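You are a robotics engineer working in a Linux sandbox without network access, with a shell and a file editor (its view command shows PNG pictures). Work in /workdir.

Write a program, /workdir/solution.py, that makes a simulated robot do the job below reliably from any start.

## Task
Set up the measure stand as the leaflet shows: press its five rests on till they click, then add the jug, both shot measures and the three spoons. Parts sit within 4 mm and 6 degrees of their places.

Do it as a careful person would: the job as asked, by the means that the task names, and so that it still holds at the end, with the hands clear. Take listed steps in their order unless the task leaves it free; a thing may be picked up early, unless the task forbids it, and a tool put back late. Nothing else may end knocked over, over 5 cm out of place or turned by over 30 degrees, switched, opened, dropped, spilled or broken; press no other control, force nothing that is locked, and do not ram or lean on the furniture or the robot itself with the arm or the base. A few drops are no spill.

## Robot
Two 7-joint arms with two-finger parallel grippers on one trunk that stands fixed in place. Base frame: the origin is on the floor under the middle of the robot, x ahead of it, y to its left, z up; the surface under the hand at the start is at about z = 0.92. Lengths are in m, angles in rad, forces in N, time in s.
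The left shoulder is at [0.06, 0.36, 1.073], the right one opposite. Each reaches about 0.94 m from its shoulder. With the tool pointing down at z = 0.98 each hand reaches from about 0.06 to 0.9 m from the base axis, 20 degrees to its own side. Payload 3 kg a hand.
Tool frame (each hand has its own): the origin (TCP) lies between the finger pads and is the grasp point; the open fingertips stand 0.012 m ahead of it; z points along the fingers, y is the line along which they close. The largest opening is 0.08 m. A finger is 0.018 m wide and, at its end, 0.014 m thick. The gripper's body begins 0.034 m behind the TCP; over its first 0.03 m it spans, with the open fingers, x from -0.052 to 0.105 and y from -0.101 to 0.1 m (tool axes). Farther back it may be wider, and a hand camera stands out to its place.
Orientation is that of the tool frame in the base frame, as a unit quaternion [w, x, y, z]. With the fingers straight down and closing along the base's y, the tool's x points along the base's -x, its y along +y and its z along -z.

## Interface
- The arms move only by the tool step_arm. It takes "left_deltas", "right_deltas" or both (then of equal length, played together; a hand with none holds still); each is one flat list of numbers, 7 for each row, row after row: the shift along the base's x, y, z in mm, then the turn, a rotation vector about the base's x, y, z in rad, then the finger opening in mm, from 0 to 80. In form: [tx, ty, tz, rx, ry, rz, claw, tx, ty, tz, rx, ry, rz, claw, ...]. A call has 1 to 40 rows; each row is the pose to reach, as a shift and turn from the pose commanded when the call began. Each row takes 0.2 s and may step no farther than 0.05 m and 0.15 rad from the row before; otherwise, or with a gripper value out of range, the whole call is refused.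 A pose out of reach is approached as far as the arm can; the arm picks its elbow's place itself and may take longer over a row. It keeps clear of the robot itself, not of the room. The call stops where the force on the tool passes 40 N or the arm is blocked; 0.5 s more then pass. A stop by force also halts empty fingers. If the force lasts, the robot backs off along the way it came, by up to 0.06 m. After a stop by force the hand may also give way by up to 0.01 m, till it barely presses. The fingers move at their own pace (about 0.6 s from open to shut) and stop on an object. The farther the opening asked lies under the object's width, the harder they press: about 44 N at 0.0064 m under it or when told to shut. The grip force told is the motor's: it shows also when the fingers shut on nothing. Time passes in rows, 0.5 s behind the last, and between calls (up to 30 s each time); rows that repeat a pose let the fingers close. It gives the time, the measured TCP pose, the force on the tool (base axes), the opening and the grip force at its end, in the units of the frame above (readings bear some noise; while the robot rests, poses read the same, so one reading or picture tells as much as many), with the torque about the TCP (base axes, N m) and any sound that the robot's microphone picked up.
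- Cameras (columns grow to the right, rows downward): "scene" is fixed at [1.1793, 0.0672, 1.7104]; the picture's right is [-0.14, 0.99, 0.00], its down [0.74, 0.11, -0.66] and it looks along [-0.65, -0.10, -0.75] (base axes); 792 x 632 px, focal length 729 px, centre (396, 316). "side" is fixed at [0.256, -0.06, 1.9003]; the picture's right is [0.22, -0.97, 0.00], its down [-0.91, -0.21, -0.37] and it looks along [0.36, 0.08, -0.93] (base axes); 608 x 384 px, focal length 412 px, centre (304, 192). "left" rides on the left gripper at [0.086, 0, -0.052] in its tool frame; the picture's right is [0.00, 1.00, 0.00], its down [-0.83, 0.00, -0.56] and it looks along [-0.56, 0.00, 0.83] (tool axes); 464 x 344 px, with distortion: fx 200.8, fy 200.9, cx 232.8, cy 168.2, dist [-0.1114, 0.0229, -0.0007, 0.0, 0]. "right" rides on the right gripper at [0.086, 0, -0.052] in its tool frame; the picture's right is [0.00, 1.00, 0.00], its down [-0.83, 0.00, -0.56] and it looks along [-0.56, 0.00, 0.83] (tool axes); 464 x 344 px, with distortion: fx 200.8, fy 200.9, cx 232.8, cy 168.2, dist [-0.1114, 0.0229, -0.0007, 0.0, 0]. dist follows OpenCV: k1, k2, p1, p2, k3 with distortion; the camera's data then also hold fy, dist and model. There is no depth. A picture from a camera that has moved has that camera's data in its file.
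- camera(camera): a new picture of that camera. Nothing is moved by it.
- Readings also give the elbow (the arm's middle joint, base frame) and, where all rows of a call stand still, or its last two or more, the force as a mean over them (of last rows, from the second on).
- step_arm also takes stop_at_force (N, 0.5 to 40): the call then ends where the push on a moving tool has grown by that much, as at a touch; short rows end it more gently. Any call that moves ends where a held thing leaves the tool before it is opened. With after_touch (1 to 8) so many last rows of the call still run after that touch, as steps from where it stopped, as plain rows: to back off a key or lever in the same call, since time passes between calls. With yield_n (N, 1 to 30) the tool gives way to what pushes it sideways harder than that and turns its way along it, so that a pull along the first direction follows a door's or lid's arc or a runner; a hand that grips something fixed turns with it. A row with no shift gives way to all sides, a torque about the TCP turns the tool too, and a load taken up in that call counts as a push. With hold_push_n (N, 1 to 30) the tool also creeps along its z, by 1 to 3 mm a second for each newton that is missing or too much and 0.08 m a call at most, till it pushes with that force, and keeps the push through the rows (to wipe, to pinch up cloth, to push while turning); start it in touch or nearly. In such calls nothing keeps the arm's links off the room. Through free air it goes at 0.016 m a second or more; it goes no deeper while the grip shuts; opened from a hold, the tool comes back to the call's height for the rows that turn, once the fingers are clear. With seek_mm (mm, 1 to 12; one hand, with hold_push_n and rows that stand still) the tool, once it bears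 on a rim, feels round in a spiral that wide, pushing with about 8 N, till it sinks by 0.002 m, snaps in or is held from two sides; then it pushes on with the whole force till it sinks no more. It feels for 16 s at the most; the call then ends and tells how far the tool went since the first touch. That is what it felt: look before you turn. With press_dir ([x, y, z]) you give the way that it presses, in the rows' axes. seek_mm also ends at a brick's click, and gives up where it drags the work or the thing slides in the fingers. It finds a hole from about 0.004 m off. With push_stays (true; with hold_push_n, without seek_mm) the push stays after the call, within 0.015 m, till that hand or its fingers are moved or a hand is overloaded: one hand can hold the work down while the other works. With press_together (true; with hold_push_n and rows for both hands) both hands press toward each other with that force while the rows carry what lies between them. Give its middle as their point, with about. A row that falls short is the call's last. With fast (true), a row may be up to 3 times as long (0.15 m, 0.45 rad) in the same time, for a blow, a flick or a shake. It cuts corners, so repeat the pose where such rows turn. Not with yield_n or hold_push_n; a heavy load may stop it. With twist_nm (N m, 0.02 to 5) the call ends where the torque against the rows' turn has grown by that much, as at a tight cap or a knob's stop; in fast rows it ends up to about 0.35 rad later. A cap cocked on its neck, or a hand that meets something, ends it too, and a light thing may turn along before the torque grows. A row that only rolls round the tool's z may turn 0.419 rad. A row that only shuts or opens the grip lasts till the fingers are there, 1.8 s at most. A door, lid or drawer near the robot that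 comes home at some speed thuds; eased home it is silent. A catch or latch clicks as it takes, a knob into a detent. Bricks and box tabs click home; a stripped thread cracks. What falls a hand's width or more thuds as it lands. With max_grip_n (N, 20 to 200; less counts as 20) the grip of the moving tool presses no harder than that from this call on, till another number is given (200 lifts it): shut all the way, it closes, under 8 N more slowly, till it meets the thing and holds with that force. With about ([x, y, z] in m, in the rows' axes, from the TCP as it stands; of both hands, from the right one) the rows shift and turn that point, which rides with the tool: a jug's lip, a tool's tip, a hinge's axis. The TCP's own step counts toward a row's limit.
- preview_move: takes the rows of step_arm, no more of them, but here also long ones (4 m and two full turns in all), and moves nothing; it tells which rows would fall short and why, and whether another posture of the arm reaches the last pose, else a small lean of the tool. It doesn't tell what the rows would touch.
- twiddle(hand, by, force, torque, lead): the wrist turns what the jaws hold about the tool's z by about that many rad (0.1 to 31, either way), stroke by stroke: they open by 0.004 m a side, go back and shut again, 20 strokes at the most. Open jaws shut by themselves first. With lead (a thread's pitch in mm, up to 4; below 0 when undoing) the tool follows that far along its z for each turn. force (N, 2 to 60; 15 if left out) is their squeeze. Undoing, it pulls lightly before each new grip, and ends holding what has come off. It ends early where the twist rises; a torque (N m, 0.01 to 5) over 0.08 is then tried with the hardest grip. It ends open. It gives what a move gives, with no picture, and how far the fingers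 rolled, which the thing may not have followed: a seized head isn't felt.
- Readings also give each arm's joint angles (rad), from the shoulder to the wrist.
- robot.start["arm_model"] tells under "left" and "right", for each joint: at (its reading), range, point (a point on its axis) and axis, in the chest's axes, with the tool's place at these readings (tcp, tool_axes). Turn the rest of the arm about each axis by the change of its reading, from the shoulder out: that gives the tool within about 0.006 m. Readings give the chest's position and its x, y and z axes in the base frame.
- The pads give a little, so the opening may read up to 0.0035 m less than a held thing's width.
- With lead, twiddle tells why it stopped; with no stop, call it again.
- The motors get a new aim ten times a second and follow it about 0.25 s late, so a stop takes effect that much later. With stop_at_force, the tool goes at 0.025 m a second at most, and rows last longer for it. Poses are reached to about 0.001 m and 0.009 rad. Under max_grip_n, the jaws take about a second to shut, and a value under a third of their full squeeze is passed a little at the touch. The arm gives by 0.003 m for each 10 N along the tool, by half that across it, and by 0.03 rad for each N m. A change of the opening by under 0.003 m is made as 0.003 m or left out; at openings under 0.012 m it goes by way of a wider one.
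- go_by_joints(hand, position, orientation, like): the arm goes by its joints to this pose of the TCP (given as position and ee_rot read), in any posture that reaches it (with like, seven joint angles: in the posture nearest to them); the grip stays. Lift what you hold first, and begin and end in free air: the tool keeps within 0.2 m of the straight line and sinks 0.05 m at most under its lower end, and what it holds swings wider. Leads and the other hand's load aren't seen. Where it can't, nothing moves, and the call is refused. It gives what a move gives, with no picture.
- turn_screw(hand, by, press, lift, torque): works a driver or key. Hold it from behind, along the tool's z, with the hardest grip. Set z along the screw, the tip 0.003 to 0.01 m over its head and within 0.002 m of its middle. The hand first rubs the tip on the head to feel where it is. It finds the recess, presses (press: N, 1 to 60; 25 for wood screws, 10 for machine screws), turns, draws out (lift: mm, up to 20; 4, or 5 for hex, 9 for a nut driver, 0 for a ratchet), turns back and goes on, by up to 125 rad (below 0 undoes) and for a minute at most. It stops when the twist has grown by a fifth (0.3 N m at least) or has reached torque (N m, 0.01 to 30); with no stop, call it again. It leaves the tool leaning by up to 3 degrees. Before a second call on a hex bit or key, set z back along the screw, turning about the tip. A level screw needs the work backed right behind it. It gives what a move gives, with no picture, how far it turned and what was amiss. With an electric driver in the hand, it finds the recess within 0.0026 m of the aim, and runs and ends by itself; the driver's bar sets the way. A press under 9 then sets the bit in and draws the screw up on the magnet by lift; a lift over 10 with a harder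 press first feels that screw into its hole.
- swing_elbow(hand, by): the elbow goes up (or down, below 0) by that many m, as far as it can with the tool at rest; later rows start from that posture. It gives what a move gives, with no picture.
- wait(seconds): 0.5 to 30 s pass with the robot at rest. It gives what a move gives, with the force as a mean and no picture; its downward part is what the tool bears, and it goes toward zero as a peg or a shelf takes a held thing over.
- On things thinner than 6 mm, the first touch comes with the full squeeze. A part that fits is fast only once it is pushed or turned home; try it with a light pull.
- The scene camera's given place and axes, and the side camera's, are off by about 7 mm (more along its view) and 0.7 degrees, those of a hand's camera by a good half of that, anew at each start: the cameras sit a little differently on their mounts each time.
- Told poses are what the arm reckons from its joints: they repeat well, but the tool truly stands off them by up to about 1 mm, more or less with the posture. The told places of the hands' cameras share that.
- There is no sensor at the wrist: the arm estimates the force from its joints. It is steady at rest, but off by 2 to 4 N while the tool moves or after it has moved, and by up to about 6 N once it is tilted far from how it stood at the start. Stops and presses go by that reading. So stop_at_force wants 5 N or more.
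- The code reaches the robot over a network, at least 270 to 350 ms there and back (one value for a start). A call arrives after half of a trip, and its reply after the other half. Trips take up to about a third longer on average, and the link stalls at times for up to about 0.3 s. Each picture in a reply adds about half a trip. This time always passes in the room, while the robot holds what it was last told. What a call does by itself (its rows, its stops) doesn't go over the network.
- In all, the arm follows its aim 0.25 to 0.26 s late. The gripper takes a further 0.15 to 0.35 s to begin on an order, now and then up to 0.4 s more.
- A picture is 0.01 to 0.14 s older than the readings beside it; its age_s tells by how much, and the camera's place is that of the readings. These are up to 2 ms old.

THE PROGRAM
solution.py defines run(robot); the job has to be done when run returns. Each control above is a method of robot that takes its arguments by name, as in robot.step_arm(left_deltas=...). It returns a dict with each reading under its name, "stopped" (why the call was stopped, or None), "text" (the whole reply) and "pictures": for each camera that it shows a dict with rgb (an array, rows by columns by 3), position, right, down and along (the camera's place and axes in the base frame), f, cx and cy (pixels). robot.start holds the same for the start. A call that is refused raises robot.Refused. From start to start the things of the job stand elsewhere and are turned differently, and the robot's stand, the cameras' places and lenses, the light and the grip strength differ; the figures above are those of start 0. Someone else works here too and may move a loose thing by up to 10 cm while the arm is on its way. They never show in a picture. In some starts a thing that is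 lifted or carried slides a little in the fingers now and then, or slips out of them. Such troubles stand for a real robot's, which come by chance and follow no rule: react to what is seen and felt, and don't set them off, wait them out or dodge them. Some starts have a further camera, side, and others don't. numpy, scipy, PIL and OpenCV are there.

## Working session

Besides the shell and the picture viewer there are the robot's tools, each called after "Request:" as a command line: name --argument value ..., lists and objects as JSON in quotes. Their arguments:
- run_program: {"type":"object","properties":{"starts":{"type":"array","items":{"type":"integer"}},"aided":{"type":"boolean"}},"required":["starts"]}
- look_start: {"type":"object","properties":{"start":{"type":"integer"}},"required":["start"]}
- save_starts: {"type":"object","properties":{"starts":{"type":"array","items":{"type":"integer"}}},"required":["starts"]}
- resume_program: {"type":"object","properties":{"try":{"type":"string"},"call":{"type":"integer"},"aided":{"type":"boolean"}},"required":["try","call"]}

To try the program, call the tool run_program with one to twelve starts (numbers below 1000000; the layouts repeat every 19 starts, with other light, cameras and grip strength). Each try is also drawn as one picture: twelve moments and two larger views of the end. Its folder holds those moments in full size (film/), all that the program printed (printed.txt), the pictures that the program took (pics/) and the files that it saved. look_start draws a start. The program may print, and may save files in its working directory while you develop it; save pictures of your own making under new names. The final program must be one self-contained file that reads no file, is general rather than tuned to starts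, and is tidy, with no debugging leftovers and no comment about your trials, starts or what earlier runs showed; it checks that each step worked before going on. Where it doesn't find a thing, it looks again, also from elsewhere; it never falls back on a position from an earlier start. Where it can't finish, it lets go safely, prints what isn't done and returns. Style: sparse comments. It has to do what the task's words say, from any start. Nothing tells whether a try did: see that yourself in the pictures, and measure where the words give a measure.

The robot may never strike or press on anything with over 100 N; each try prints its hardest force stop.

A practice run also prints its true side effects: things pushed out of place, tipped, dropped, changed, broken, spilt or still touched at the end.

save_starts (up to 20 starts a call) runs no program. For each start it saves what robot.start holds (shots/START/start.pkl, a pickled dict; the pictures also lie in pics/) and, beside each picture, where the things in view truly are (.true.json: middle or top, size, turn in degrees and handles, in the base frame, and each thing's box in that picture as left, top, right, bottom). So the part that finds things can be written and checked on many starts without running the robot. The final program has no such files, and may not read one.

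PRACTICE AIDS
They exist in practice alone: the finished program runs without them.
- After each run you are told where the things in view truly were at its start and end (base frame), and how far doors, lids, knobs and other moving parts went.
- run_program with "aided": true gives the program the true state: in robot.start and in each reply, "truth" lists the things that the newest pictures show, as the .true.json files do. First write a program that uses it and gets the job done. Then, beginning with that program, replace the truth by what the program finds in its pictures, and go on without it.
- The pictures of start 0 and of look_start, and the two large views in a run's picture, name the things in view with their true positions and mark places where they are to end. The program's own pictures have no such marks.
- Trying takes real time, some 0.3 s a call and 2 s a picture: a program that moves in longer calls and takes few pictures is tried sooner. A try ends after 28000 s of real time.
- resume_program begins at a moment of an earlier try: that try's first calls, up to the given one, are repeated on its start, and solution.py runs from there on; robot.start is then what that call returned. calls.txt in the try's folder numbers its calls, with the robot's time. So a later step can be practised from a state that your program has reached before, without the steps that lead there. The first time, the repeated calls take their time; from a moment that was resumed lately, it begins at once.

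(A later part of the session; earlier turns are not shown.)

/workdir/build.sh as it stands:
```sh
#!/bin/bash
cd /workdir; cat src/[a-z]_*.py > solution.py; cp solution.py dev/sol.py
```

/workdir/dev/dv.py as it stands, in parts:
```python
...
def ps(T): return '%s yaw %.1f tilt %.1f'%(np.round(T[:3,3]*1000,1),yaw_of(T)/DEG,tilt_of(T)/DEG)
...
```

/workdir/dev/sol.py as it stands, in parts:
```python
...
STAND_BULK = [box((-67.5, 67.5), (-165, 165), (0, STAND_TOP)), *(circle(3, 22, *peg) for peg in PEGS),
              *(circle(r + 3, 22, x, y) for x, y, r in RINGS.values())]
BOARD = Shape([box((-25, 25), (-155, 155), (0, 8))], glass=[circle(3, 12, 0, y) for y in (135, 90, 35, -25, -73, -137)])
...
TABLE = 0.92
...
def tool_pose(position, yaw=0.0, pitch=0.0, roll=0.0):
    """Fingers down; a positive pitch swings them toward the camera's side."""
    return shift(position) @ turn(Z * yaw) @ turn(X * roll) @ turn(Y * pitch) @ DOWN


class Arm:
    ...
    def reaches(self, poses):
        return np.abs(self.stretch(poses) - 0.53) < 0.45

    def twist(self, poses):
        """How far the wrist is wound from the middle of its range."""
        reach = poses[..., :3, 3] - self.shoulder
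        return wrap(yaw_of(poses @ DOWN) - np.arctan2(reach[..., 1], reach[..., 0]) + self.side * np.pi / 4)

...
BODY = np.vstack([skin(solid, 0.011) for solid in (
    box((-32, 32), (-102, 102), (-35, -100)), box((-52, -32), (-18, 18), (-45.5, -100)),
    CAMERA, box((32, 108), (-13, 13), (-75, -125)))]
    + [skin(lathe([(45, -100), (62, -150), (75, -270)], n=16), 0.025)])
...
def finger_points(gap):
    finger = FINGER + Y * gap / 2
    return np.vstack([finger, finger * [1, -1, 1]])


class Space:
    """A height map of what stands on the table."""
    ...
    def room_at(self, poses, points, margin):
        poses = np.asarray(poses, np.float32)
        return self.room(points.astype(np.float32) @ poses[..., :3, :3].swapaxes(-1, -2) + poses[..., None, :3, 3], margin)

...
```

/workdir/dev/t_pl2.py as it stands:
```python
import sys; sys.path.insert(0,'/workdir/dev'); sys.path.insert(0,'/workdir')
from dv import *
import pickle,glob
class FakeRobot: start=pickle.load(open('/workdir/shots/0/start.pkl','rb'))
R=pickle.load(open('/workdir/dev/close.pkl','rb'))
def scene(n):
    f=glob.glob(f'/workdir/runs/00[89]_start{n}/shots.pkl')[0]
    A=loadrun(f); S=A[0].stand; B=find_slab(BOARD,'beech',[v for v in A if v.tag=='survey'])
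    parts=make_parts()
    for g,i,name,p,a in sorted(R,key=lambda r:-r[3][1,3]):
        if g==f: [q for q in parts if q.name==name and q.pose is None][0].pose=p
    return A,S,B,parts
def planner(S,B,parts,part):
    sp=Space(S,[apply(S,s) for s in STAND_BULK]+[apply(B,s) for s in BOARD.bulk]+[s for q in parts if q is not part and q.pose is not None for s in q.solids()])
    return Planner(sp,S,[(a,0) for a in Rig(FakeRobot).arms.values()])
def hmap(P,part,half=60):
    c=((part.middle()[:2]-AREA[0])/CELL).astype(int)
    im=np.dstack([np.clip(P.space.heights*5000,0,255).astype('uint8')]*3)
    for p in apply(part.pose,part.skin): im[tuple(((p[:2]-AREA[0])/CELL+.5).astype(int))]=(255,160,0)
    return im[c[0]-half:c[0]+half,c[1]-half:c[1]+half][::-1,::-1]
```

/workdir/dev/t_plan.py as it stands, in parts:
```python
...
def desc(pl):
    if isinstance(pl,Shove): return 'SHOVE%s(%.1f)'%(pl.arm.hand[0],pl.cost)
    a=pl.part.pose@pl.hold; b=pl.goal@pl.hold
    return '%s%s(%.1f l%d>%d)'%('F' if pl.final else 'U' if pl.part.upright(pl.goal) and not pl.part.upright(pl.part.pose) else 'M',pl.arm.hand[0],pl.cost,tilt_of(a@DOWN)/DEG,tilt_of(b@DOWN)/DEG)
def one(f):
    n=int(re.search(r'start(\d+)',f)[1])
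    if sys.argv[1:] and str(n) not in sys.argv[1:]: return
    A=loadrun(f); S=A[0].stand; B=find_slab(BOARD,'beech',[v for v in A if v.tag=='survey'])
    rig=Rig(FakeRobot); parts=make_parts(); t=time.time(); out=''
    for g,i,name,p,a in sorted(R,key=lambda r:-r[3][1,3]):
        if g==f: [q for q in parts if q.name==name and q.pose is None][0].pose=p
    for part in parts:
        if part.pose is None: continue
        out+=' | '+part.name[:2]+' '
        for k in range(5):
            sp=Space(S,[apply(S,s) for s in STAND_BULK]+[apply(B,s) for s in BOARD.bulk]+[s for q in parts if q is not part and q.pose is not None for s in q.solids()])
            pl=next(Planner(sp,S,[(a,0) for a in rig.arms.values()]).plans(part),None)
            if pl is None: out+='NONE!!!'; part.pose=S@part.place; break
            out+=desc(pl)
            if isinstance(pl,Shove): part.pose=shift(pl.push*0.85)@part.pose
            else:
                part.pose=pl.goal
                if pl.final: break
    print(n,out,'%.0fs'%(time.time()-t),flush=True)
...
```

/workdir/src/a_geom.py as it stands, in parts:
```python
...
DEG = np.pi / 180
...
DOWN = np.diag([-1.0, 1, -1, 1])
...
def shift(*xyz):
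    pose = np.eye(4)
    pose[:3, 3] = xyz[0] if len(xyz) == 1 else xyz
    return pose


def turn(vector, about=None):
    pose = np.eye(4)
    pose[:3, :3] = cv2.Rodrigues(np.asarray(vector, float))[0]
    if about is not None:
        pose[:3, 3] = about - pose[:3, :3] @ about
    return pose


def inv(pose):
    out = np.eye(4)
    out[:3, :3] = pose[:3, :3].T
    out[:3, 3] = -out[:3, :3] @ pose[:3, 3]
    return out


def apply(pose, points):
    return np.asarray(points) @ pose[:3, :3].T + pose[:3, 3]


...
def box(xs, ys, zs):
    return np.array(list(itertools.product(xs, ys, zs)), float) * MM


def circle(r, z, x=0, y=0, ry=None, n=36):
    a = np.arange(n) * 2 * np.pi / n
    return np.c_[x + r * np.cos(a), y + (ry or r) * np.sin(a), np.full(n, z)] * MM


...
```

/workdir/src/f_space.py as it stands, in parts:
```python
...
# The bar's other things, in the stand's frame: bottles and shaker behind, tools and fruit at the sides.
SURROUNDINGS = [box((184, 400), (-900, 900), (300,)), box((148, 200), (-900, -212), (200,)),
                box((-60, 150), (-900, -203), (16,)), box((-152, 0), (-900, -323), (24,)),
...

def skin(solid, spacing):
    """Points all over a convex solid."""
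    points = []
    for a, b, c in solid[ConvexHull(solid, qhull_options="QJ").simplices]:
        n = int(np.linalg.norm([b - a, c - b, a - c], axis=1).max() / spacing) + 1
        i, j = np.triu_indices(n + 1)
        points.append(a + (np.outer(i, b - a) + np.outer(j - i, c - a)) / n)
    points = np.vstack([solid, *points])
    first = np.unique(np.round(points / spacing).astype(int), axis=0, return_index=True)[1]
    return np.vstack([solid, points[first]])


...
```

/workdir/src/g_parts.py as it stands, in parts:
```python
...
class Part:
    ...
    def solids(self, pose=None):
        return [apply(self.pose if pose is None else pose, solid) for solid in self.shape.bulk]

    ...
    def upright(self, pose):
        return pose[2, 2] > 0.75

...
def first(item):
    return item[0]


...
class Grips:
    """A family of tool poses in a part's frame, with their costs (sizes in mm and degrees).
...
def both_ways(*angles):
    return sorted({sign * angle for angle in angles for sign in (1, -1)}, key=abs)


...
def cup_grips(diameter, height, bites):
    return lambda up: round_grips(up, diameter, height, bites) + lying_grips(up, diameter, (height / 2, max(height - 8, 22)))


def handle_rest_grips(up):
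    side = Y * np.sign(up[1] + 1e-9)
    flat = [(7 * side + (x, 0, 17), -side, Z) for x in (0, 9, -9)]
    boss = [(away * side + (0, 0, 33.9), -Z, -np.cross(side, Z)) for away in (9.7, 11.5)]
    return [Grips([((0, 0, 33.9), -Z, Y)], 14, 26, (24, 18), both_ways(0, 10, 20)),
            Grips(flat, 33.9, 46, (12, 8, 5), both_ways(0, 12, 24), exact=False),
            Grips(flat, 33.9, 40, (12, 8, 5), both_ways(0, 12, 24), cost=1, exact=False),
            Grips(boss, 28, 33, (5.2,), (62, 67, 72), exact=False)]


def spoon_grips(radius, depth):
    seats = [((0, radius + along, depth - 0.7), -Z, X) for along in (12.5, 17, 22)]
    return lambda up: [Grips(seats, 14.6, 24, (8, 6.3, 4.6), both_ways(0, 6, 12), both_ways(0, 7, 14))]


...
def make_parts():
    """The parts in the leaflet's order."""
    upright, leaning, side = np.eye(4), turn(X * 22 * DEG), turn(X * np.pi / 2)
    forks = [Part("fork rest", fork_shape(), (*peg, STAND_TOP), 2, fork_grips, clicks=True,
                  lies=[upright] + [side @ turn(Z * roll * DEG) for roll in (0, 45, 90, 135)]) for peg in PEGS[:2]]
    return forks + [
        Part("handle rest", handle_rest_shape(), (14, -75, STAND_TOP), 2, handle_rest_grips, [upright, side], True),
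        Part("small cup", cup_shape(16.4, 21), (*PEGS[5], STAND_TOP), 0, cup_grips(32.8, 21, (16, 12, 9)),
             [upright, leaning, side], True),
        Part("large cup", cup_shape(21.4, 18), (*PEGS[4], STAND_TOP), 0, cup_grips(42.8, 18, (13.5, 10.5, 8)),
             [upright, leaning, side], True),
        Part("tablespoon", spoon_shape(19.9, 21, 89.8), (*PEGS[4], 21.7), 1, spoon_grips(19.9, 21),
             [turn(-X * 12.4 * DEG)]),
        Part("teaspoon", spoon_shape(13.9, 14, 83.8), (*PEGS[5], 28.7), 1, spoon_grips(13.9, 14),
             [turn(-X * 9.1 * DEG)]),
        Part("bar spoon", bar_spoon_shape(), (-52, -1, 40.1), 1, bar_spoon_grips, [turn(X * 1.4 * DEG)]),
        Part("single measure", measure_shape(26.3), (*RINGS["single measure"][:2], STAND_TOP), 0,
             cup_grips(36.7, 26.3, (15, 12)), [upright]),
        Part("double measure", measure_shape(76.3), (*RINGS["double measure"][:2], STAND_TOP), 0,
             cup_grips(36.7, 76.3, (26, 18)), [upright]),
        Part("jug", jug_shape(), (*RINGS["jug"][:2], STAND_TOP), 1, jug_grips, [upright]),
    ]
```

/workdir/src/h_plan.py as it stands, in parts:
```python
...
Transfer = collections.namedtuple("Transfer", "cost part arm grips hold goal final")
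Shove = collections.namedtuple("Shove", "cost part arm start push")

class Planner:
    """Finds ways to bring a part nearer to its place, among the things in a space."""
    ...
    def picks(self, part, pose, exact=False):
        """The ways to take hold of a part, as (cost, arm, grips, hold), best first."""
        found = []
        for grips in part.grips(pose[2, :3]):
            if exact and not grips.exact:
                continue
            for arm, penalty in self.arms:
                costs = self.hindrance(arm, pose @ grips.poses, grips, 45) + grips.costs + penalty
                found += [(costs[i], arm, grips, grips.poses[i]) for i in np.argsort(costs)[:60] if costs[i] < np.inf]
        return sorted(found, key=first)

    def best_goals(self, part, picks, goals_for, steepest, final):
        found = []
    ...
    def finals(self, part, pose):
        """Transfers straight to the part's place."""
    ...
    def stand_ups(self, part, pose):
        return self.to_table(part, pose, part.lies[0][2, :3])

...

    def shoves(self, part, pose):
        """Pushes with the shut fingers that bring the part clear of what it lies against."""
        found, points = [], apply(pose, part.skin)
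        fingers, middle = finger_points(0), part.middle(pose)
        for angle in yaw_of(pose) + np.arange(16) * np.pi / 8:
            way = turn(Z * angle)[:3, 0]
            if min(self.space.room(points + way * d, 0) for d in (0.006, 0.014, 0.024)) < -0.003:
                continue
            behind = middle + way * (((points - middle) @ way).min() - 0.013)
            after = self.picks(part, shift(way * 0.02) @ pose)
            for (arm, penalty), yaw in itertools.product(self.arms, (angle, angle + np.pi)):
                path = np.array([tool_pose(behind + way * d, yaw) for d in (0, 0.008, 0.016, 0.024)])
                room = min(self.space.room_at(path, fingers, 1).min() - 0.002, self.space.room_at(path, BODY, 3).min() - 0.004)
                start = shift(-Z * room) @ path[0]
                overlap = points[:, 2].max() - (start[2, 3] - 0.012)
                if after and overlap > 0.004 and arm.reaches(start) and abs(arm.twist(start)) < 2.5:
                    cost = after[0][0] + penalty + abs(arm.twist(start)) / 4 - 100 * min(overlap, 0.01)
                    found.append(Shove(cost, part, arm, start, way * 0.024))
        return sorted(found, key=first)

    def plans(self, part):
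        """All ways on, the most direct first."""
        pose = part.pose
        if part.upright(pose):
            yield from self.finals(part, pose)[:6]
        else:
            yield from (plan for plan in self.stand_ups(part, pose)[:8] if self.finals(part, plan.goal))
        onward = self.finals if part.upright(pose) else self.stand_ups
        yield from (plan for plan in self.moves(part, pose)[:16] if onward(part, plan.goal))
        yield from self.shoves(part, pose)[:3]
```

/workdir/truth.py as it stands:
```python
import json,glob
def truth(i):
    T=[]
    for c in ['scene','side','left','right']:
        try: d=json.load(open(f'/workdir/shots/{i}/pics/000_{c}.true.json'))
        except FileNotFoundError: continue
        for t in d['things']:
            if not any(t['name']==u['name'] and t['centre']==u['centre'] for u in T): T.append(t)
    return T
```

View /workdir/v/a.png

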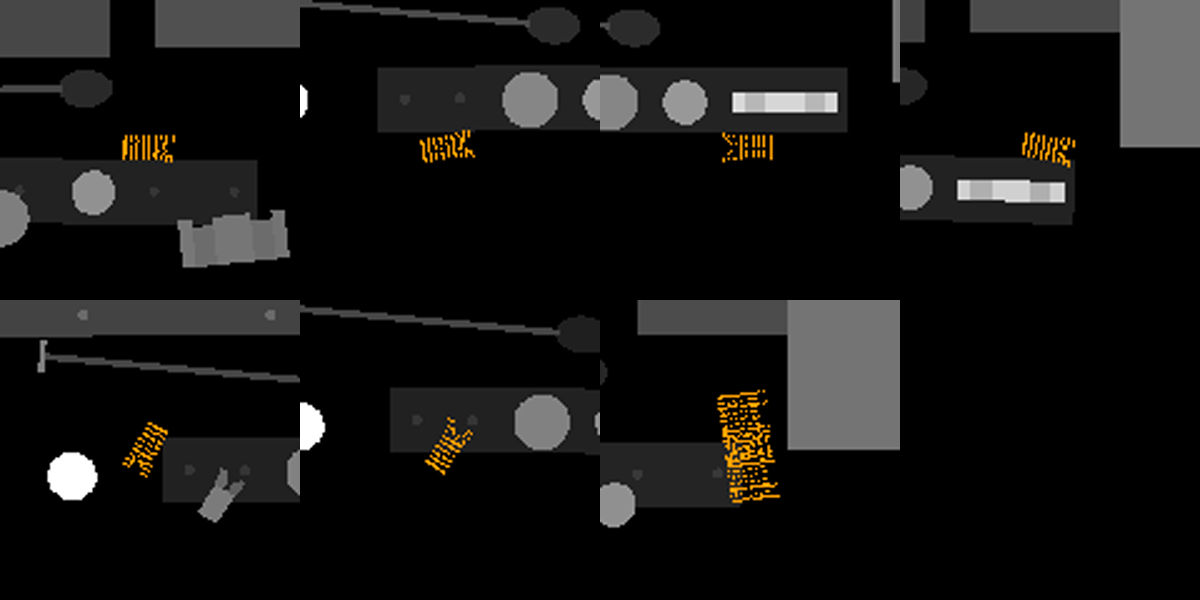

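```bash
cd /workdir && export OMP_NUM_THREADS=1; python - <<'EOF'
import re
p='src/h_plan.py'; s=open(p).read()
s=s.replace('Shove = collections.namedtuple("Shove", "cost part arm start push")','Shove = collections.namedtuple("Shove", "cost part arm start opening push")')
s=s.replace('''for i in np.argsort(costs)[:60] if costs[i] < np.inf]
        return sorted(found, key=first)

    def best_goals''','''for i in np.flatnonzero(costs < np.inf)]
        return sorted(found, key=first)

    def best_goals''')
a=s.index('    def shoves(self'); 
s=s[:a]+'''    def shoves(self, part, pose):
        """Pushes with one finger that bring the part clear of what it lies against."""
        found, points, middle = [], apply(pose, part.skin), part.middle(pose)
        points[:, 2] += max(TABLE - points[:, 2].min(), 0)
        for angle in np.arange(24) * np.pi / 12:
            way, side = turn(Z * angle)[:3, :2].T
            along = (points - middle) @ way
            opening = np.ptp(along) + 0.008
            if opening > 0.08 or min(self.space.room(points + way * d, 0) for d in (0.006, 0.015, 0.025)) < -0.003:
                continue
            after = self.picks(part, shift(way * 0.02) @ pose)[:1]
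            for (cost, *_), (arm, penalty), aside, flip in itertools.product(after, self.arms, (0, 0.006, -0.006), (1, -1)):
                centre = middle + way * (along.min() + along.max()) / 2 + side * aside
                path = np.array([tool_pose(centre + way * d, angle + flip * np.pi / 2) for d in np.arange(5) * 0.006])
                room = min(self.space.room_at(path, finger_points(opening), 1).min() - 0.002,
                           self.space.room_at(path, BODY, 3).min() - 0.004)
                start = shift(-Z * room) @ path[0]
                overlap = points[:, 2].max() - (start[2, 3] - 0.012)
                if overlap > 0.004 and arm.reaches(start) and abs(arm.twist(start)) < 2.5:
                    cost += penalty + abs(arm.twist(start)) / 4 + 50 * abs(aside) + 60 * opening - 200 * min(overlap, 0.01)
                    found.append(Shove(cost, part, arm, start, opening, way * 0.024))
        return sorted(found, key=first)

    def plans(self, part):
        """All ways on, the most direct first."""
        pose = part.pose
        if part.upright(pose):
            yield from self.finals(part, pose)[:6]
        else:
            yield from (plan for plan in self.stand_ups(part, pose)[:8] if self.finals(part, plan.goal))
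        onward = self.finals if part.upright(pose) else self.stand_ups
        moves = self.moves(part, pose)[:12]
        yield from (plan for plan in moves if onward(part, plan.goal))
        if not moves:
            yield from self.shoves(part, pose)[:3]


'''
open(p,'w').write(s)
p='src/g_parts.py'; s=open(p).read()
s=s.replace('for x in (0, 9, -9)]','for x in (0, 9, -9, 18, -18)]')
s=s.replace('both_ways(0, 6, 12), both_ways(0, 7, 14))]','both_ways(0, 6, 12), both_ways(0, 8, 16))]')
s=s.replace('''def handle_rest_grips(up):''','''def measure_grips(height, bites):
    slanting = [((0, 0, height), -Z, turn(Z * a * DEG)[:3, 1]) for a in np.arange(0, 180, 7.5)]
    return lambda up: cup_grips(36.7, height, bites)(up) + [Grips(slanting, 36.7, 48, (18,), both_ways(34, 43), exact=False)]


def handle_rest_grips(up):''')
s=s.replace('cup_grips(36.7, 26.3, (15, 12))','measure_grips(26.3, (15, 12))').replace('cup_grips(36.7, 76.3, (26, 18))','measure_grips(76.3, (26, 18))')
open(p,'w').write(s)
p='dev/t_plan.py'; s=open(p).read()
s=s.replace('''            if pl is None: out+='NONE!!!\'''','''            if pl is None:
                def PL(skip): return Planner(Space(S,[apply(S,s) for s in STAND_BULK]+[apply(B,s) for s in BOARD.bulk]+[s for q in parts if q not in skip and q.pose is not None for s in q.solids()]),S,[(a,0) for a in rig.arms.values()])
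                for o in sorted([q for q in parts if q is not part and q.pose is not None and not q.done],key=lambda q:np.linalg.norm(q.middle()-part.middle()))[:3]:
                    if next(PL([o,part]).plans(part),None):
                        m=PL([o]).moves(o,o.pose)
                        if m: out+='['+o.name[:2]+desc(m[0])+']'; o.pose=m[0].goal; pl='n'; break
                if pl=='n': continue
            if pl is None: out+='NONE!!!\'''').replace("if pl.final: break","if pl.final: part.done=True; break")
open(p,'w').write(s)
EOF
./build.sh; time python dev/t_plan.py
```

```text
23  | fo Mr(0.2 l0>0)Ul(3.7 l31>55)Fl(0.8 l4>0) | fo SHOVEl(1.1)Ur(5.7 l31>55)Fr(0.6 l3>0) | ha Ul(4.6 l28>57)Fr(0.7 l4>0) | sm Fr(0.3 l1>0) | la Fr(0.5 l0>0) | ta Ml(3.2 l1>0)Fr(6.7 l17>17) | te Fr(1.5 l3>6) | ba Fr(1.2 l1>0) | si Fl(1.7 l11>11) | do Fr(1.7 l11>11) | ju Fl(1.3 l6>6) 3s
19  | fo Fr(0.6 l0>0) | fo Fr(0.5 l0>0) | ha Ur(6.4 l23>63)Fr(0.5 l3>0) | sm Fr(0.3 l1>0) | la Fr(0.3 l1>0) | ta Fr(5.9 l16>19) | te Fr(1.4 l3>5) | ba Fr(1.9 l7>8) | si Fl(3.2 l23>24) | do Fr(0.8 l0>0) | ju Fl(1.6 l6>6) 1s
33  | fo Mr(2.4 l21>20)Ur(5.2 l31>55)Fl(0.5 l4>0) | fo Ml(5.1 l35>36)Ur(3.7 l30>55)Fl(0.8 l4>0) | ha Ul(3.6 l13>57)Fl(0.8 l3>0) | sm Fr(1.5 l25>0) | la Fr(1.2 l18>0) | ta Fl(5.7 l16>19) | te Fl(1.8 l3>11) | ba Fr(2.1 l1>0) | si NONE!!! | do Fl(0.4 l0>0) | ju Fl(1.4 l6>6) 7s
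20  | fo Ml(4.5 l26>25)Ul(5.6 l30>55)Fr(3.6 l21>19) | fo Mr(0.9 l0>0)Ul(4.5 l31>55)Fr(0.7 l3>0) | ha NONE!!! | sm Fr(0.4 l1>0) | la Fr(0.5 l1>0) | ta Fl(6.8 l16>19) | te Fr(1.4 l3>6) | ba Fr(5.4 l1>0) | si Fl(0.5 l0>0) | do Fl(0.4 l0>0) | ju Fl(1.5 l7>6) 4s
21  | fo Ml(2.0 l20>19)Ur(3.8 l30>54)Fl(0.8 l3>0) | fo Fr(0.7 l0>0) | ha Ur(4.1 l27>57)Fr(1.0 l3>0) | sm Fr(1.5 l27>0) | la Fr(0.7 l1>0) | ta Ml(0.5 l0>0)Fr(6.6 l15>19) | te Fl(4.3 l21>11) | ba Fr(2.2 l1>0) | si Fl(1.1 l0>0) | do Fl(1.7 l12>11) | ju Fl(1.2 l6>6) 2s
25  | fo Fl(0.6 l0>0) | fo Ml(2.7 l27>25)Ul(4.0 l30>55)Fr(0.6 l4>0) | ha Fr(1.1 l0>0) | sm Fr(0.4 l0>0) | la Fr(1.0 l0>0) | ta Fl(7.2 l25>17) | te Fl(4.6 l8>14) | ba Fl(2.6 l6>8) | si Fl(0.5 l0>0) | do Fl(1.2 l0>0) | ju Fl(1.4 l6>6) 2s
24  | fo Fl(1.7 l0>0) | fo SHOVEl(1.9)Ml(1.9 l8>10)Ur(3.6 l31>55)Fr(0.7 l4>0) | ha Ul(4.1 l4>63)Fr(0.5 l4>0) | sm Fr(0.4 l1>0) | la Fr(0.5 l0>0) | ta Fl(6.1 l16>19) | te Fl(1.6 l3>6) | ba Fr(2.8 l6>7) | si Ml(7.5 l42>42)Fr(0.5 l0>0) | do Fl(0.3 l0>0) | ju Fl(1.3 l6>6) 2s
27  | fo Fl(1.6 l10>10) | fo Ur(4.4 l31>54)Fr(0.8 l3>0) | ha Ul(4.5 l19>63)Fr(1.5 l3>0) | sm Fr(0.3 l0>0) | la Fr(1.0 l0>0) | ta Fl(7.2 l20>15) | te Fl(3.3 l10>0) | ba Fl(1.8 l6>7) | si Fl(0.5 l1>0) | do Fl(1.2 l0>0) | ju Fl(1.1 l6>6) 1s
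30  | fo SHOVEl(1.2)Ml(1.1 l0>0)Ur(3.7 l31>54)Fr(0.6 l3>0) | fo SHOVEr(6.1)Ul(9.0 l30>55)Fr(0.7 l4>0) | ha Fr(0.5 l0>0) | sm Fr(0.4 l1>0) | la Fr(0.5 l1>0) | ta Ml(0.3 l0>0)Fr(7.5 l17>17) | te Fr(4.6 l8>14) | ba Fr(1.2 l1>0) | si Fl(2.5 l11>11) | do Fr(1.2 l0>0) | ju Fl(1.4 l6>6) 3s
31  | fo Fl(0.7 l0>0) | fo [haMr(1.0 l0>0)]SHOVEr(2.4)Mr(3.2 l0>0)Ur(4.4 l30>54)Fr(0.8 l3>0) | ha Fr(0.3 l0>0) | sm Fr(0.4 l1>0) | la Fr(1.3 l0>0) | ta Fr(6.9 l15>19) | te Fr(1.8 l2>11) | ba Fr(1.8 l6>8) | si Fl(0.7 l0>0) | do Fr(0.7 l0>0) | ju Fl(1.5 l6>6) 3s
34  | fo Fr(0.7 l0>0) | fo Fr(0.6 l0>0) | ha Mr(3.5 l24>12)Ul(4.6 l18>68)Fr(0.5 l4>0) | sm Fr(0.3 l1>0) | la Fr(0.5 l1>0) | ta Fr(5.9 l17>19) | te Fr(1.5 l3>6) | ba Fr(2.8 l6>7) | si Fl(2.8 l0>0) | do Fr(0.4 l0>0) | ju Fl(1.6 l6>6) 1s
36  | fo [doMr(0.1 l0>0)]SHOVEl(1.0)Mr(1.4 l0>0)Ul(4.6 l31>54)Fl(0.7 l3>0) | fo Mr(2.2 l0>0)Ur(5.5 l31>55)Fr(0.5 l4>0) | ha Ur(4.6 l22>63)Fr(1.5 l10>10) | sm Fr(0.3 l0>0) | la Fr(0.5 l1>0) | ta Fr(6.5 l18>17) | te Fr(1.4 l4>6) | ba Fl(1.9 l1>0) | si Fl(0.6 l0>0) | do Fr(0.4 l0>0) | ju Fl(1.6 l6>6) 11s
real	0m41.338s
user	1m7.825s
sys	0m0.707s
```

```bash
cd /workdir && export OMP_NUM_THREADS=1; python - <<'EOF'
import sys; sys.path.insert(0,'/workdir/dev')
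from t_pl2 import *
for n,k in ((33,8),(20,2)):
    A,S,B,parts=scene(n)
    for q in parts[:k]: q.pose=S@q.place
    part=parts[k]; P=planner(S,B,parts,part)
    print(n,ps(S),ps(inv(S)@part.pose))
    for g in part.grips(part.pose[2,:3]):
        poses=part.pose@g.poses
        f=np.vstack([finger_points(g.width), finger_points(g.opening)])
        rf=P.space.room_at(poses,f,0)*1000; rb=P.space.room_at(poses,BODY,2)*1000; rb0=P.space.room_at(poses,BODY,0)*1000
        sc=np.minimum(rf-1.2,rb-3)
        for i in np.argsort(-sc)[:3]:
            print('  ',round(g.opening*1000),'rf %.1f rb %.1f rb0 %.1f'%(rf[i],rb[i],rb0[i]),ps(inv(S)@poses[i]@DOWN),np.round(poses[i][:3,0],2),[(bool(a.reaches(poses[i])),round(float(a.twist(poses[i])),1)) for a,_ in P.arms])
EOF
python - <<'EOF'
import sys; sys.path.insert(0,'/workdir')
from truth import truth
for i in (14,1,3,0,9):
    T=truth(i); S=[t for t in T if t['name'].startswith('walnut')][0]
    print(i,S['yaw'],' '.join('%s(%d,%d)'%(t['name'][:12],(t['centre'][0]-S['centre'][0])*1000,(t['centre'][1]-S['centre'][1])*1000) for t in T if not any(k in t['name'] for k in('measur','spoon','rest','board'))))
EOF
```

```text
33 [635.9  51.8 920. ] yaw 0.1 tilt 0.0 [136.3 261.1   0.3] yaw -3.7 tilt 1.4
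   50 rf -36.0 rb -56.7 rb0 -48.8 [136.9 261.5  29.2] yaw -13.7 tilt 23.0 [-0.9   0.21 -0.39] [(False, -1.8), (True, 0.6)]
   50 rf -39.0 rb -59.7 rb0 -51.8 [136.9 261.4  26.2] yaw -13.7 tilt 23.0 [-0.9   0.21 -0.39] [(False, -1.8), (True, 0.6)]
   50 rf -63.7 rb -84.4 rb0 -76.6 [136.9 261.5  29.2] yaw 1.3 tilt 22.8 [-0.92 -0.02 -0.39] [(False, -1.5), (True, 0.9)]
   44 rf 14.0 rb -56.7 rb0 -48.8 [136.9 261.5  29.2] yaw -13.7 tilt 23.0 [-0.9   0.21 -0.39] [(False, -1.8), (True, 0.6)]
   44 rf 11.0 rb -59.7 rb0 -51.8 [136.9 261.4  26.2] yaw -13.7 tilt 23.0 [-0.9   0.21 -0.39] [(False, -1.8), (True, 0.6)]
   44 rf -39.3 rb -84.4 rb0 -76.6 [136.9 261.5  29.2] yaw 1.3 tilt 22.8 [-0.92 -0.02 -0.39] [(False, -1.5), (True, 0.9)]
   49 rf -95.9 rb -120.4 rb0 -112.5 [127.2 255.6  22.6] yaw 31.1 tilt 57.6 [-0.46 -0.28 -0.84] [(False, -1.0), (True, 1.4)]
   49 rf -96.8 rb -120.4 rb0 -112.5 [127.2 255.6  22.6] yaw -148.9 tilt 57.6 [0.46 0.28 0.84] [(False, 2.1), (True, -1.7)]
   49 rf -98.0 rb -121.2 rb0 -113.4 [127.4 255.7  22.6] yaw -148.9 tilt 62.6 [0.39 0.24 0.89] [(False, 2.1), (True, -1.7)]
   43 rf -90.4 rb -120.4 rb0 -112.5 [127.2 255.6  22.6] yaw 31.1 tilt 57.6 [-0.46 -0.28 -0.84] [(False, -1.0), (True, 1.4)]
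   43 rf -87.6 rb -120.4 rb0 -112.5 [127.2 255.6  22.6] yaw -148.9 tilt 57.6 [0.46 0.28 0.84] [(False, 2.1), (True, -1.7)]
   43 rf -89.1 rb -121.2 rb0 -113.4 [127.4 255.7  22.6] yaw -148.9 tilt 62.6 [0.39 0.24 0.89] [(False, 2.1), (True, -1.7)]
   48 rf 7.9 rb -20.4 rb0 -8.5 [136.8 261.4  23.5] yaw -18.3 tilt 42.1 [-0.71  0.23 -0.67] [(False, -1.9), (True, 0.5)]
   48 rf 7.9 rb -32.3 rb0 -24.4 [136.8 261.4  23.5] yaw -10.9 tilt 42.0 [-0.73  0.13 -0.67] [(False, -1.7), (True, 0.7)]
   48 rf 7.9 rb -36.6 rb0 -28.8 [136.8 261.4  23.6] yaw -18.4 tilt 33.1 [-0.8   0.26 -0.55] [(False, -1.9), (True, 0.5)]
20 [635.5   2.9 919.4] yaw 0.0 tilt 0.0 [-152.  -275.    19.4] yaw 7.3 tilt 112.3
   26 rf -60.4 rb -155.4 rb0 -155.4 [-148.9 -297.3   10.2] yaw -22.1 tilt 110.7 [-0.97  0.18  0.14] [(True, -1.3), (False, 1.4)]
   26 rf -63.2 rb -155.4 rb0 -155.4 [-148.9 -297.3   10.2] yaw 157.9 tilt 110.7 [ 0.97 -0.18 -0.14] [(True, 1.8), (False, -1.7)]
   26 rf -68.2 rb -157.7 rb0 -157.7 [-148.2 -302.8    8. ] yaw 157.9 tilt 110.7 [ 0.97 -0.18 -0.14] [(True, 1.8), (False, -1.7)]
   46 rf -2.0 rb -4.5 rb0 -4.5 [-166.8 -298.4   26.1] yaw 8.0 tilt 22.3 [-0.99 -0.14  0.01] [(True, -0.8), (False, 1.9)]
   46 rf -6.5 rb -4.5 rb0 -4.5 [-166.8 -298.4   26.1] yaw -172.0 tilt 22.3 [ 0.99  0.14 -0.01] [(True, 2.3), (False, -1.2)]
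   46 rf -2.9 rb -7.3 rb0 -7.3 [-167.  -297.3   23.3] yaw 8.0 tilt 22.3 [-0.99 -0.14  0.01] [(True, -0.8), (False, 1.9)]
   40 rf 1.0 rb -4.5 rb0 -4.5 [-166.8 -298.4   26.1] yaw 8.0 tilt 22.3 [-0.99 -0.14  0.01] [(True, -0.8), (False, 1.9)]
   40 rf -0.9 rb -4.5 rb0 -4.5 [-166.8 -298.4   26.1] yaw -172.0 tilt 22.3 [ 0.99  0.14 -0.01] [(True, 2.3), (False, -1.2)]
   40 rf -3.7 rb -7.3 rb0 -7.3 [-167.  -297.3   23.3] yaw -172.0 tilt 22.3 [ 0.99  0.14 -0.01] [(True, 2.3), (False, -1.2)]
   33 rf -13.2 rb -8.6 rb0 -8.6 [-146.1 -316.9   14.5] yaw -82.1 tilt 40.3 [-0.1   0.76  0.65] [(True, -2.3), (False, 0.4)]
   33 rf -14.9 rb -10.2 rb0 -10.2 [-146.2 -316.2   12.9] yaw -82.1 tilt 40.3 [-0.1   0.76  0.65] [(True, -2.3), (False, 0.4)]
   33 rf -14.3 rb -14.9 rb0 -14.9 [-146.  -317.5   14.3] yaw -82.2 tilt 45.3 [-0.09  0.7   0.71] [(True, -2.3), (False, 0.4)]
14 -90.0 vodka bottle(225,273) apple liqueu(219,393) vodka bottle(225,273)
1 -90.0 vodka bottle(225,273) cocktail str(8,-290) apple liqueu(219,393)
3 -90.0 vodka bottle(225,273) apple liqueu(219,393) vodka bottle(225,273)
0 -90.0 ice tongs(-128,-416) cocktail str(8,-291) shaker lid(199,-317)
9 -90.0 cocktail str(8,-290) ice tongs(-128,-416) shaker lid(198,-317)
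```

```bash
cd /workdir && export OMP_NUM_THREADS=1; python - <<'EOF'
import sys; sys.path.insert(0,'/workdir/dev')
from t_pl2 import *
A,S,B,parts=scene(33); part=parts[8]; P=planner(S,B,parts,part)
for pitch in (0.6,0.75,0.85):
  for yaw in (-15,-22,-30,-37,-45):
    T=S@shift(0.136,0.261,0.022)@turn(Z*yaw*DEG)@turn(-Y*pitch)@DOWN
    pts=apply(T,BODY); r=P.space.room(pts[:,None],2); L=apply(inv(S),pts)*1000
    bad=r<0.003
    d=np.hypot(L[:,0]-225,L[:,1]-273)-37; d2=np.hypot(L[:,0]-219,L[:,1]-393)-34
    lf=(79.5+0.51*L[:,2]-L[:,0])[L[:,1]<214]
    print(round(pitch/DEG),yaw,'leaflet %.0f maxx %.0f bottle %.0f %.0f minz %.0f'%(lf.min(),L[:,0].max(),d.min(),d2.min(),L[:,2].min()),np.round(L[np.argmax(L[:,0])]),bad.sum())
EOF
```

```text
34 -15 leaflet -15 maxx 169 bottle 31 27 minz 4 [169. 358.  69.] 41
34 -22 leaflet -8 maxx 180 bottle 29 22 minz 4 [180. 353.  69.] 21
34 -30 leaflet -2 maxx 193 bottle 28 20 minz 4 [193. 346.  69.] 16
34 -37 leaflet 10 maxx 203 bottle 21 19 minz 4 [203. 338.  69.] 27
34 -45 leaflet 17 maxx 213 bottle 11 16 minz 4 [213. 328.  69.] 50
43 -15 leaflet -7 maxx 162 bottle 41 32 minz -11 [162. 360.  69.] 61
43 -22 leaflet -2 maxx 174 bottle 39 25 minz -11 [174. 356.  69.] 41
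43 -30 leaflet 10 maxx 187 bottle 35 20 minz -11 [187. 350.  69.] 29
43 -37 leaflet 16 maxx 197 bottle 28 19 minz -11 [197. 343.  69.] 39
43 -45 leaflet 37 maxx 208 bottle 18 16 minz -11 [208. 333.  69.] 60
49 -15 leaflet -3 maxx 157 bottle 47 35 minz -21 [157. 361.  69.] 74
49 -22 leaflet 6 maxx 169 bottle 45 27 minz -21 [169. 358.  69.] 57
49 -30 leaflet 14 maxx 183 bottle 39 21 minz -21 [183. 352.  69.] 47
49 -37 leaflet 32 maxx 193 bottle 33 19 minz -21 [193. 346.  69.] 52
49 -45 leaflet 40 maxx 204 bottle 23 16 minz -21 [204. 337.  69.] 73
```

```bash
cd /workdir && export OMP_NUM_THREADS=1; python - <<'EOF'
import sys; sys.path.insert(0,'/workdir')
from truth import truth
seen={}
for i in range(19):
    T=truth(i); S=[t for t in T if t['name'].startswith('walnut')][0]
    for t in T:
        if not any(k in t['name'] for k in('measur','spoon','rest','board')): seen.setdefault(t['name'],set()).add((round((t['centre'][0]-S['centre'][0])*500)*2,round((t['centre'][1]-S['centre'][1])*500)*2,tuple(t['size'])))
for k,v in seen.items(): print(k,v)
p='src/f_space.py'; s=open(p).read()
a=s.index('SURROUNDINGS = ['); b=s.index('def skin')
s=s[:a]+'''SURROUNDINGS = [*(circle(41, 300, 224, y) for y in (273, 393, 503)), box((212, 400), (-900, 900), (300,)),
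                box((184, 400), (560, 900), (300,)), box((148, 212), (-900, -212), (200,)),
                box((-60, 150), (-900, -203), (16,)), box((-152, 0), (-900, -323), (24,)),
                box((-250, 200), (610, 900), (80,))]


'''+s[b:]
open(p,'w').write(s)
p='src/g_parts.py'; s=open(p).read()
s=s.replace('''Grips(flat, 33.9, 40, (12, 8, 5), both_ways(0, 12, 24), cost=1, exact=False)''','''Grips(flat, 33.9, 41, (12, 8, 5), both_ways(0, 12, 24), both_ways(0, 11), cost=1, exact=False)''')
s=s.replace('(18,), both_ways(34, 43), exact=False)','(15,), both_ways(30, 40), exact=False)')
open(p,'w').write(s)
EOF
./build.sh; time python dev/t_plan.py 33 20 24
```

```text
ice tongs {(-128, -416, (0.184, 0.031, 0.022)), (-128, -418, (0.184, 0.031, 0.022))}
cocktail strainer {(8, -290, (0.166, 0.11, 0.015)), (8, -292, (0.166, 0.11, 0.015))}
shaker lid {(200, -318, (0.093, 0.091, 0.056)), (198, -316, (0.093, 0.091, 0.056)), (198, -318, (0.093, 0.091, 0.056)), (200, -316, (0.093, 0.091, 0.056))}
vodka bottle cap {(226, 272, (0.031, 0.031, 0.02))}
apple liqueur bottle cap {(220, 392, (0.031, 0.031, 0.02))}
vodka bottle {(226, 272, (0.074, 0.074, 0.283))}
apple liqueur bottle {(220, 392, (0.068, 0.068, 0.248))}
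20  | fo Ml(4.5 l26>25)Ul(5.6 l30>55)Fr(3.6 l21>19) | fo Mr(0.9 l0>0)Ul(4.5 l31>55)Fr(0.7 l3>0) | ha Mr(8.1 l11>10)Ur(4.2 l27>58)Fl(0.7 l4>0) | sm Fr(0.4 l1>0) | la Fr(0.5 l1>0) | ta Fl(6.8 l16>19) | te Fr(1.4 l3>6) | ba Fr(5.4 l1>0) | si Fl(0.5 l0>0) | do Fl(0.4 l0>0) | ju Fl(1.5 l7>6) 4s
33  | fo Mr(2.4 l21>20)Ur(5.2 l31>55)Fl(0.5 l4>0) | fo Ml(5.1 l35>36)Ur(3.7 l30>55)Fl(0.8 l4>0) | ha Ul(3.6 l13>57)Fl(0.8 l3>0) | sm Fr(1.5 l25>0) | la Fr(1.2 l18>0) | ta Fl(5.7 l16>19) | te Fl(1.8 l3>11) | ba Fr(2.1 l1>0) | si NONE!!! | do Fl(0.4 l0>0) | ju Fl(1.4 l6>6) 7s
24  | fo Fl(1.7 l0>0) | fo SHOVEl(1.9)Ml(1.9 l8>10)Ur(3.6 l31>55)Fr(0.7 l4>0) | ha Ul(4.1 l4>63)Fr(0.5 l4>0) | sm Fr(0.4 l1>0) | la Fr(0.5 l0>0) | ta Fl(6.1 l16>19) | te Fl(1.6 l3>6) | ba Fr(2.8 l6>7) | si Ml(7.3 l39>39)Fr(0.5 l0>0) | do Fl(0.3 l0>0) | ju Fl(1.3 l6>6) 2s
real	0m10.898s
user	0m19.269s
sys	0m0.503s
```

```bash
cd /workdir && export OMP_NUM_THREADS=1; python - <<'EOF'
import sys; sys.path.insert(0,'/workdir/dev')
from t_pl2 import *
A,S,B,parts=scene(33); part=parts[8]; P=planner(S,B,parts,part)
print([(q.name,np.round(apply(inv(S),q.middle())*1000)) for q in parts[5:]])
g=part.grips(part.pose[2,:3])[-1]; poses=part.pose@g.poses
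rb=P.space.room_at(poses,BODY,2)*1000
for i in np.argsort(-rb)[:6]:
    pts=apply(poses[i],BODY); r=P.space.room(pts[:,None],2); j=np.argmin(r)
    print(round(rb[i],1),ps(inv(S)@poses[i]@DOWN),np.round(apply(inv(S),pts[j])*1000),np.round(BODY[j]*1000),[(bool(a.reaches(poses[i])),round(float(a.twist(poses[i])),1)) for a,_ in P.arms])
EOF
```

```text
[('tablespoon', array([ 27., 280.,   4.])), ('teaspoon', array([-114.,  267.,    3.])), ('bar spoon', array([-97., -14.,  11.])), ('single measure', array([137., 261.,  13.])), ('double measure', array([-168.,   97.,   38.])), ('jug', array([-105.,  505.,   54.]))]
13.1 [136.9 261.4  26.6] yaw 146.7 tilt 39.4 [ 66. 248.  39.] [-32.  51. -42.] [(False, 1.0), (True, -2.9)]
8.0 [136.9 261.4  26.6] yaw 139.2 tilt 39.6 [ 68. 254.  34.] [-32.  51. -35.] [(False, 0.9), (True, -3.0)]
-0.6 [136.9 261.4  26.6] yaw -33.3 tilt 39.4 [ 58. 329.  -1.] [ 97.  13. -45.] [(False, -2.1), (True, 0.3)]
-0.9 [136.9 261.4  26.6] yaw -40.8 tilt 39.6 [ 68. 339.  -1.] [ 97.  13. -45.] [(False, -2.3), (True, 0.1)]
-9.9 [136.9 261.4  26.6] yaw -25.8 tilt 39.3 [ 16. 306.   8.] [111. -13. -66.] [(False, -2.0), (True, 0.4)]
-14.5 [136.9 261.4  26.5] yaw -33.4 tilt 29.4 [118. 214.  74.] [-32. -51. -35.] [(False, -2.1), (True, 0.3)]
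```

```bash
cd /workdir && export OMP_NUM_THREADS=1; sed -i 's/(15,), both_ways(30, 40), exact=False)/(15,), both_ways(30, 35, 42), exact=False)/' src/g_parts.py; ./build.sh; python dev/t_plan.py 33 24; cat runs/005_start0/solution.py | tail -70; cat runs/005_start0/printed.txt | cut -c1-260 | head -50
```

```text
24  | fo Fl(1.7 l0>0) | fo SHOVEl(1.9)Ml(1.9 l8>10)Ur(3.6 l31>55)Fr(0.7 l4>0) | ha Ul(4.1 l4>63)Fr(0.5 l4>0) | sm Fr(0.4 l1>0) | la Fr(0.5 l0>0) | ta Fl(6.1 l16>19) | te Fl(1.6 l3>6) | ba Fr(2.8 l6>7) | si Ml(7.4 l41>41)Fr(0.5 l0>0) | do Fl(0.3 l0>0) | ju Fl(1.3 l6>6) 2s
33  | fo Mr(2.4 l21>20)Ur(5.2 l31>55)Fl(0.5 l4>0) | fo Ml(5.1 l35>36)Ur(3.7 l30>55)Fl(0.8 l4>0) | ha Ul(3.6 l13>57)Fl(0.8 l3>0) | sm Fr(1.5 l25>0) | la Fr(1.2 l18>0) | ta Fl(5.7 l16>19) | te Fl(1.8 l3>11) | ba Fr(2.1 l1>0) | si NONE!!! | do Fl(0.4 l0>0) | ju Fl(1.4 l6>6) 7s
    """The robot, with its latest reply."""

    def __init__(self, robot):
        self.robot, self.reply = robot, robot.start
        self.arms = {hand: Arm(self, hand) for hand in HANDS}
        self.mounts = {hand: np.eye(4) for hand in HANDS}

    def call(self, name, **arguments):
        try:
            self.reply = getattr(self.robot, name)(**arguments)
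        except self.robot.Refused as refusal:
            raise Trouble(f"{name} was refused: {refusal}")
        return self.reply

    def look(self, hand):
        arm = self.arms[hand]
        picture = self.robot.camera(camera=hand)["pictures"][hand]
        return View(picture, hand, arm.pose, arm.gap, self.mounts)



import pickle as _pk, time as _time
_SHOTS=[]
_vi=View.__init__
def _vinit(self,picture,hand,tool,gap,mounts):
    _vi(self,picture,hand,tool,gap,mounts); self.idx=len(_SHOTS)
    _SHOTS.append(dict(picture,hand=hand,tcp=tool[:3,3].copy(),R=tool[:3,:3].copy(),gap=gap,mounts={k:v.copy() for k,v in mounts.items()}))
View.__init__=_vinit
def _save(): _pk.dump(_SHOTS,open('shots.pkl','wb'))
def ps(T): return '%s yaw %.1f tilt %.1f'%(np.round(T[:3,3]*1000,1),yaw_of(T)/DEG,tilt_of(T)/DEG)
def say(tag,arm):
    r=arm.rig.reply
    extra=[l for l in r['text'].split('\n') if not l.startswith(('left_','right_','chest','time','left joints','right joints'))]
    print(tag,ps(arm.pose@DOWN),'F',r[arm.hand+'_force'],'gap',arm.gap,'gf',r[arm.hand+'_grasp_force'],'|',r['stopped'],extra,[k for k in r if not k.startswith(('left','right','chest')) and k not in('time','text','stopped','pictures','truth')])
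def tr(robot,name,cams=('scene','side')):
    out=[]
    for c in cams:
        try: out=[t for t in robot.camera(camera=c)['truth'] if t['name']==name]
        except robot.Refused: pass
        if out: break
    print('  truth',name,[(t['centre'],t['yaw'],t['tilt']) for t in out]); return out
def run(robot):
    rig=Rig(robot); a=rig.arms['right']
    T=robot.start['truth']; S=np.array([t for t in T if 'walnut' in t['name']][0]['centre'])-[0,0,0.011]
    rig.arms['left'].move(tool_pose([0.35,0.55,1.25]))
    def job(name,k,goal,gz,opening,yaw0,yaw1,off,seek):
        t=[t for t in T if t['name']==name][k]; c=np.array(t['centre']); c[2]=0.928
        a.opening=opening
        g=tool_pose(c+[0,0,gz],yaw0)
        a.move(shift(0,0,0.09)@g); a.move(shift(0,0,0.03)@g); a.settle(shift(0,0,0.03)@g); a.move(g,speed=0.015,stop_at_force=10); say('down',a)
        a.set_fingers(0); say('shut',a); rig.look('right')
        a.move(shift(0,0,0.012)@g,speed=0.004); say('pull',a)
        a.move(shift(0,0,0.08)@g); say('up',a); rig.look('right')
        p=tool_pose(S+np.array(goal+(14,))*MM+[off,0,gz],yaw1)
        a.move(shift(0,0,0.07)@p,shift(0,0,0.03)@p); rig.look('right')
        a.move(shift(0,0,0.011)@p); a.settle(shift(0,0,0.011)@p); say('over',a); rig.look('right')
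        print('  seat z',p[2,3])
        if seek:
            a.send([a.pose]*10,hold_push_n=28,seek_mm=4); say('seek',a)
        else:
            a.move(shift(0,0,-0.003)@p,speed=0.002,stop_at_force=8); say('touch',a)
            a.send([a.pose]*10,hold_push_n=28); say('press',a)
        rig.look('right')
        a.set_fingers(opening); say('open',a)
        a.move(shift(0,0,0.09)@p); rig.look('right'); tr(robot,name)
    job('brass fork rest',0,(-52,90),0.038,0.03,-3*DEG,0,0,False)
    job('brass fork rest',1,(-52,-60),0.038,0.03,-3*DEG,0,0.002,True)
    job('large spoon cup',0,(37.3,-135),0.015,0.053,90*DEG,0,0,False) if 0 else job('large spoon cup',0,(37.3,-135),0.015,0.052,60*DEG,0,0,False)
    job('small spoon cup',0,(-9.8,-135),0.016,0.045,0,0,0.003,True)
    _save()
down [ 565.8 -149.7  965.5] yaw -2.7 tilt 0.1 F [-1.4, 0.3, 1.3] gap 0.0304 gf 0.1 | None [] []
shut [ 565.7 -149.8  965.6] yaw -2.7 tilt 0.1 F [-1.4, 0.0, 1.5] gap 0.0056 gf 43.7 | None [] []
pull [ 566.5 -149.9  978.3] yaw -3.3 tilt 0.1 F [-1.1, 0.1, 1.0] gap 0.0056 gf 45.0 | None [] []
up [ 565.8 -150.  1045.7] yaw -2.9 tilt 0.2 F [-1.4, -1.0, -0.2] gap 0.0056 gf 43.8 | None [] []
over [684.1 -57.9 983.1] yaw 0.0 tilt 0.2 F [-2.5, -0.5, 1.1] gap 0.0056 gf 43.5 | None [] []
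  seat z 0.9720000000000001
touch [683.5 -57.8 972.7] yaw 0.0 tilt 0.3 F [-1.1, -0.3, 1.1] gap 0.0056 gf 44.2 | stopped in row 8 (right hand): the force on the tool changed by as much as was asked; the commanded pose now lies on the row's line, as far along as the tool got ["stopped in r
press [683.9 -57.8 971.6] yaw 0.2 tilt 0.3 F [-9.6, -2.9, 27.3] gap 0.0056 gf 44.1 | None ['heard: snap'] ['heard']
open [684.7 -57.7 971.6] yaw 0.1 tilt 0.3 F [-0.4, -0.5, 0.0] gap 0.0296 gf 0.0 | None [] []
  truth brass fork rest [([0.684, -0.058, 0.953], -90.0, 0), ([0.564, -0.195, 0.947], -93.0, 0)]
down [ 563.9 -195.   965.6] yaw -3.2 tilt 0.2 F [-1.3, -0.2, 0.9] gap 0.0296 gf 0.0 | None [] []
shut [ 563.7 -194.8  966.4] yaw -3.2 tilt 0.2 F [-1.1, -0.2, 0.0] gap 0.0054 gf 44.0 | None [] []
pull [ 564.8 -194.5  977.9] yaw -2.7 tilt 0.2 F [-1.6, -0.3, 0.1] gap 0.0054 gf 43.9 | None [] []
up [ 562.7 -195.6 1045.7] yaw -3.2 tilt 0.5 F [-1.5, 1.0, -1.4] gap 0.0054 gf 44.0 | None [] []
over [ 686.6 -208.2  983.8] yaw 0.1 tilt 0.3 F [-1.3, -1.4, 0.8] gap 0.0052 gf 43.9 | None [] []
  seat z 0.9720000000000001
seek [ 683.5 -206.1  972.3] yaw 0.1 tilt 0.4 F [-1.7, -1.4, 3.3] gap 0.0054 gf 44.0 | stopped in row 10 (right hand): it sank and bears again, or is held from two sides; the commanded pose is now the measured one ['the right tool went since the first touch: [-
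open [ 684.2 -206.   972.4] yaw 0.2 tilt 0.4 F [0.3, -0.2, 2.0] gap 0.0304 gf 0.0 | None [] []
  truth brass fork rest [([0.684, -0.057, 0.953], -90.0, 0), ([0.683, -0.207, 0.953], -90.0, 0)]
down [ 561.4 -249.1  942.8] yaw 59.7 tilt 0.3 F [-1.2, 0.6, 2.3] gap 0.0522 gf 0.1 | None [] []
shut [ 561.4 -249.1  943. ] yaw 59.7 tilt 0.3 F [-1.2, 0.6, 2.2] gap 0.042 gf 44.0 | None [] []
pull [ 561.2 -250.4  955.6] yaw 60.1 tilt 0.1 F [-1.0, 0.4, -0.3] gap 0.042 gf 43.5 | None [] []
up [ 561.2 -249.7 1022.9] yaw 60.0 tilt 0.1 F [-2.5, -0.3, -0.9] gap 0.042 gf 43.8 | None [] []
over [ 773.2 -282.1  959.9] yaw 0.2 tilt 0.1 F [-1.8, -0.2, 0.2] gap 0.042 gf 43.9 | None [] []
  seat z 0.9490000000000001
touch [ 773.6 -283.2  957. ] yaw 0.2 tilt 0.1 F [-1.0, 0.8, 1.5] gap 0.042 gf 43.5 | stopped in row 5 (right hand): the force on the tool changed by as much as was asked; the commanded pose now lies on the row's line, as far along as the tool got ["stopped in 
press [ 774.7 -283.1  956.8] yaw 0.3 tilt 0.5 F [-6.9, -1.5, 27.4] gap 0.042 gf 43.6 | None [] []
open [ 776.  -283.   956.8] yaw 0.3 tilt 0.5 F [-0.4, 0.3, 1.2] gap 0.052 gf 0.1 | None [] []
  truth large spoon cup [([0.778, -0.284, 0.949], -150.0, 19)]
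down [ 558.5 -309.8  944.3] yaw 0.0 tilt 0.5 F [-1.2, 0.3, 0.8] gap 0.045 gf 0.1 | None [] []
shut [ 558.5 -309.8  944.2] yaw 0.0 tilt 0.5 F [-1.2, 0.4, 0.7] gap 0.032 gf 44.1 | None [] []
pull [ 558.4 -310.1  955.8] yaw -0.1 tilt 0.1 F [-1.8, 0.3, 0.1] gap 0.032 gf 44.2 | None [] []
up [ 557.2 -309.8 1024.2] yaw 0.0 tilt 0.4 F [-1.3, 0.6, 0.1] gap 0.032 gf 44.2 | None [] []
over [ 729.8 -282.4  961.7] yaw -0.1 tilt 0.3 F [-1.4, 0.3, 1.0] gap 0.032 gf 44.4 | None [] []
  seat z 0.9500000000000001
seek [ 725.9 -281.3  950.1] yaw -0.1 tilt 0.8 F [-2.1, -1.5, 1.8] gap 0.032 gf 43.8 | stopped in row 10 (right hand): it sank and bears again, or is held from two sides; the commanded pose is now the measured one ['the right tool went since the first touch: [-
open [ 725.9 -281.3  950.1] yaw -0.1 tilt 0.8 F [-1.6, -0.7, 0.4] gap 0.0452 gf 0.1 | None [] []
  truth small spoon cup [([0.726, -0.281, 0.945], -93.0, 0)]
```

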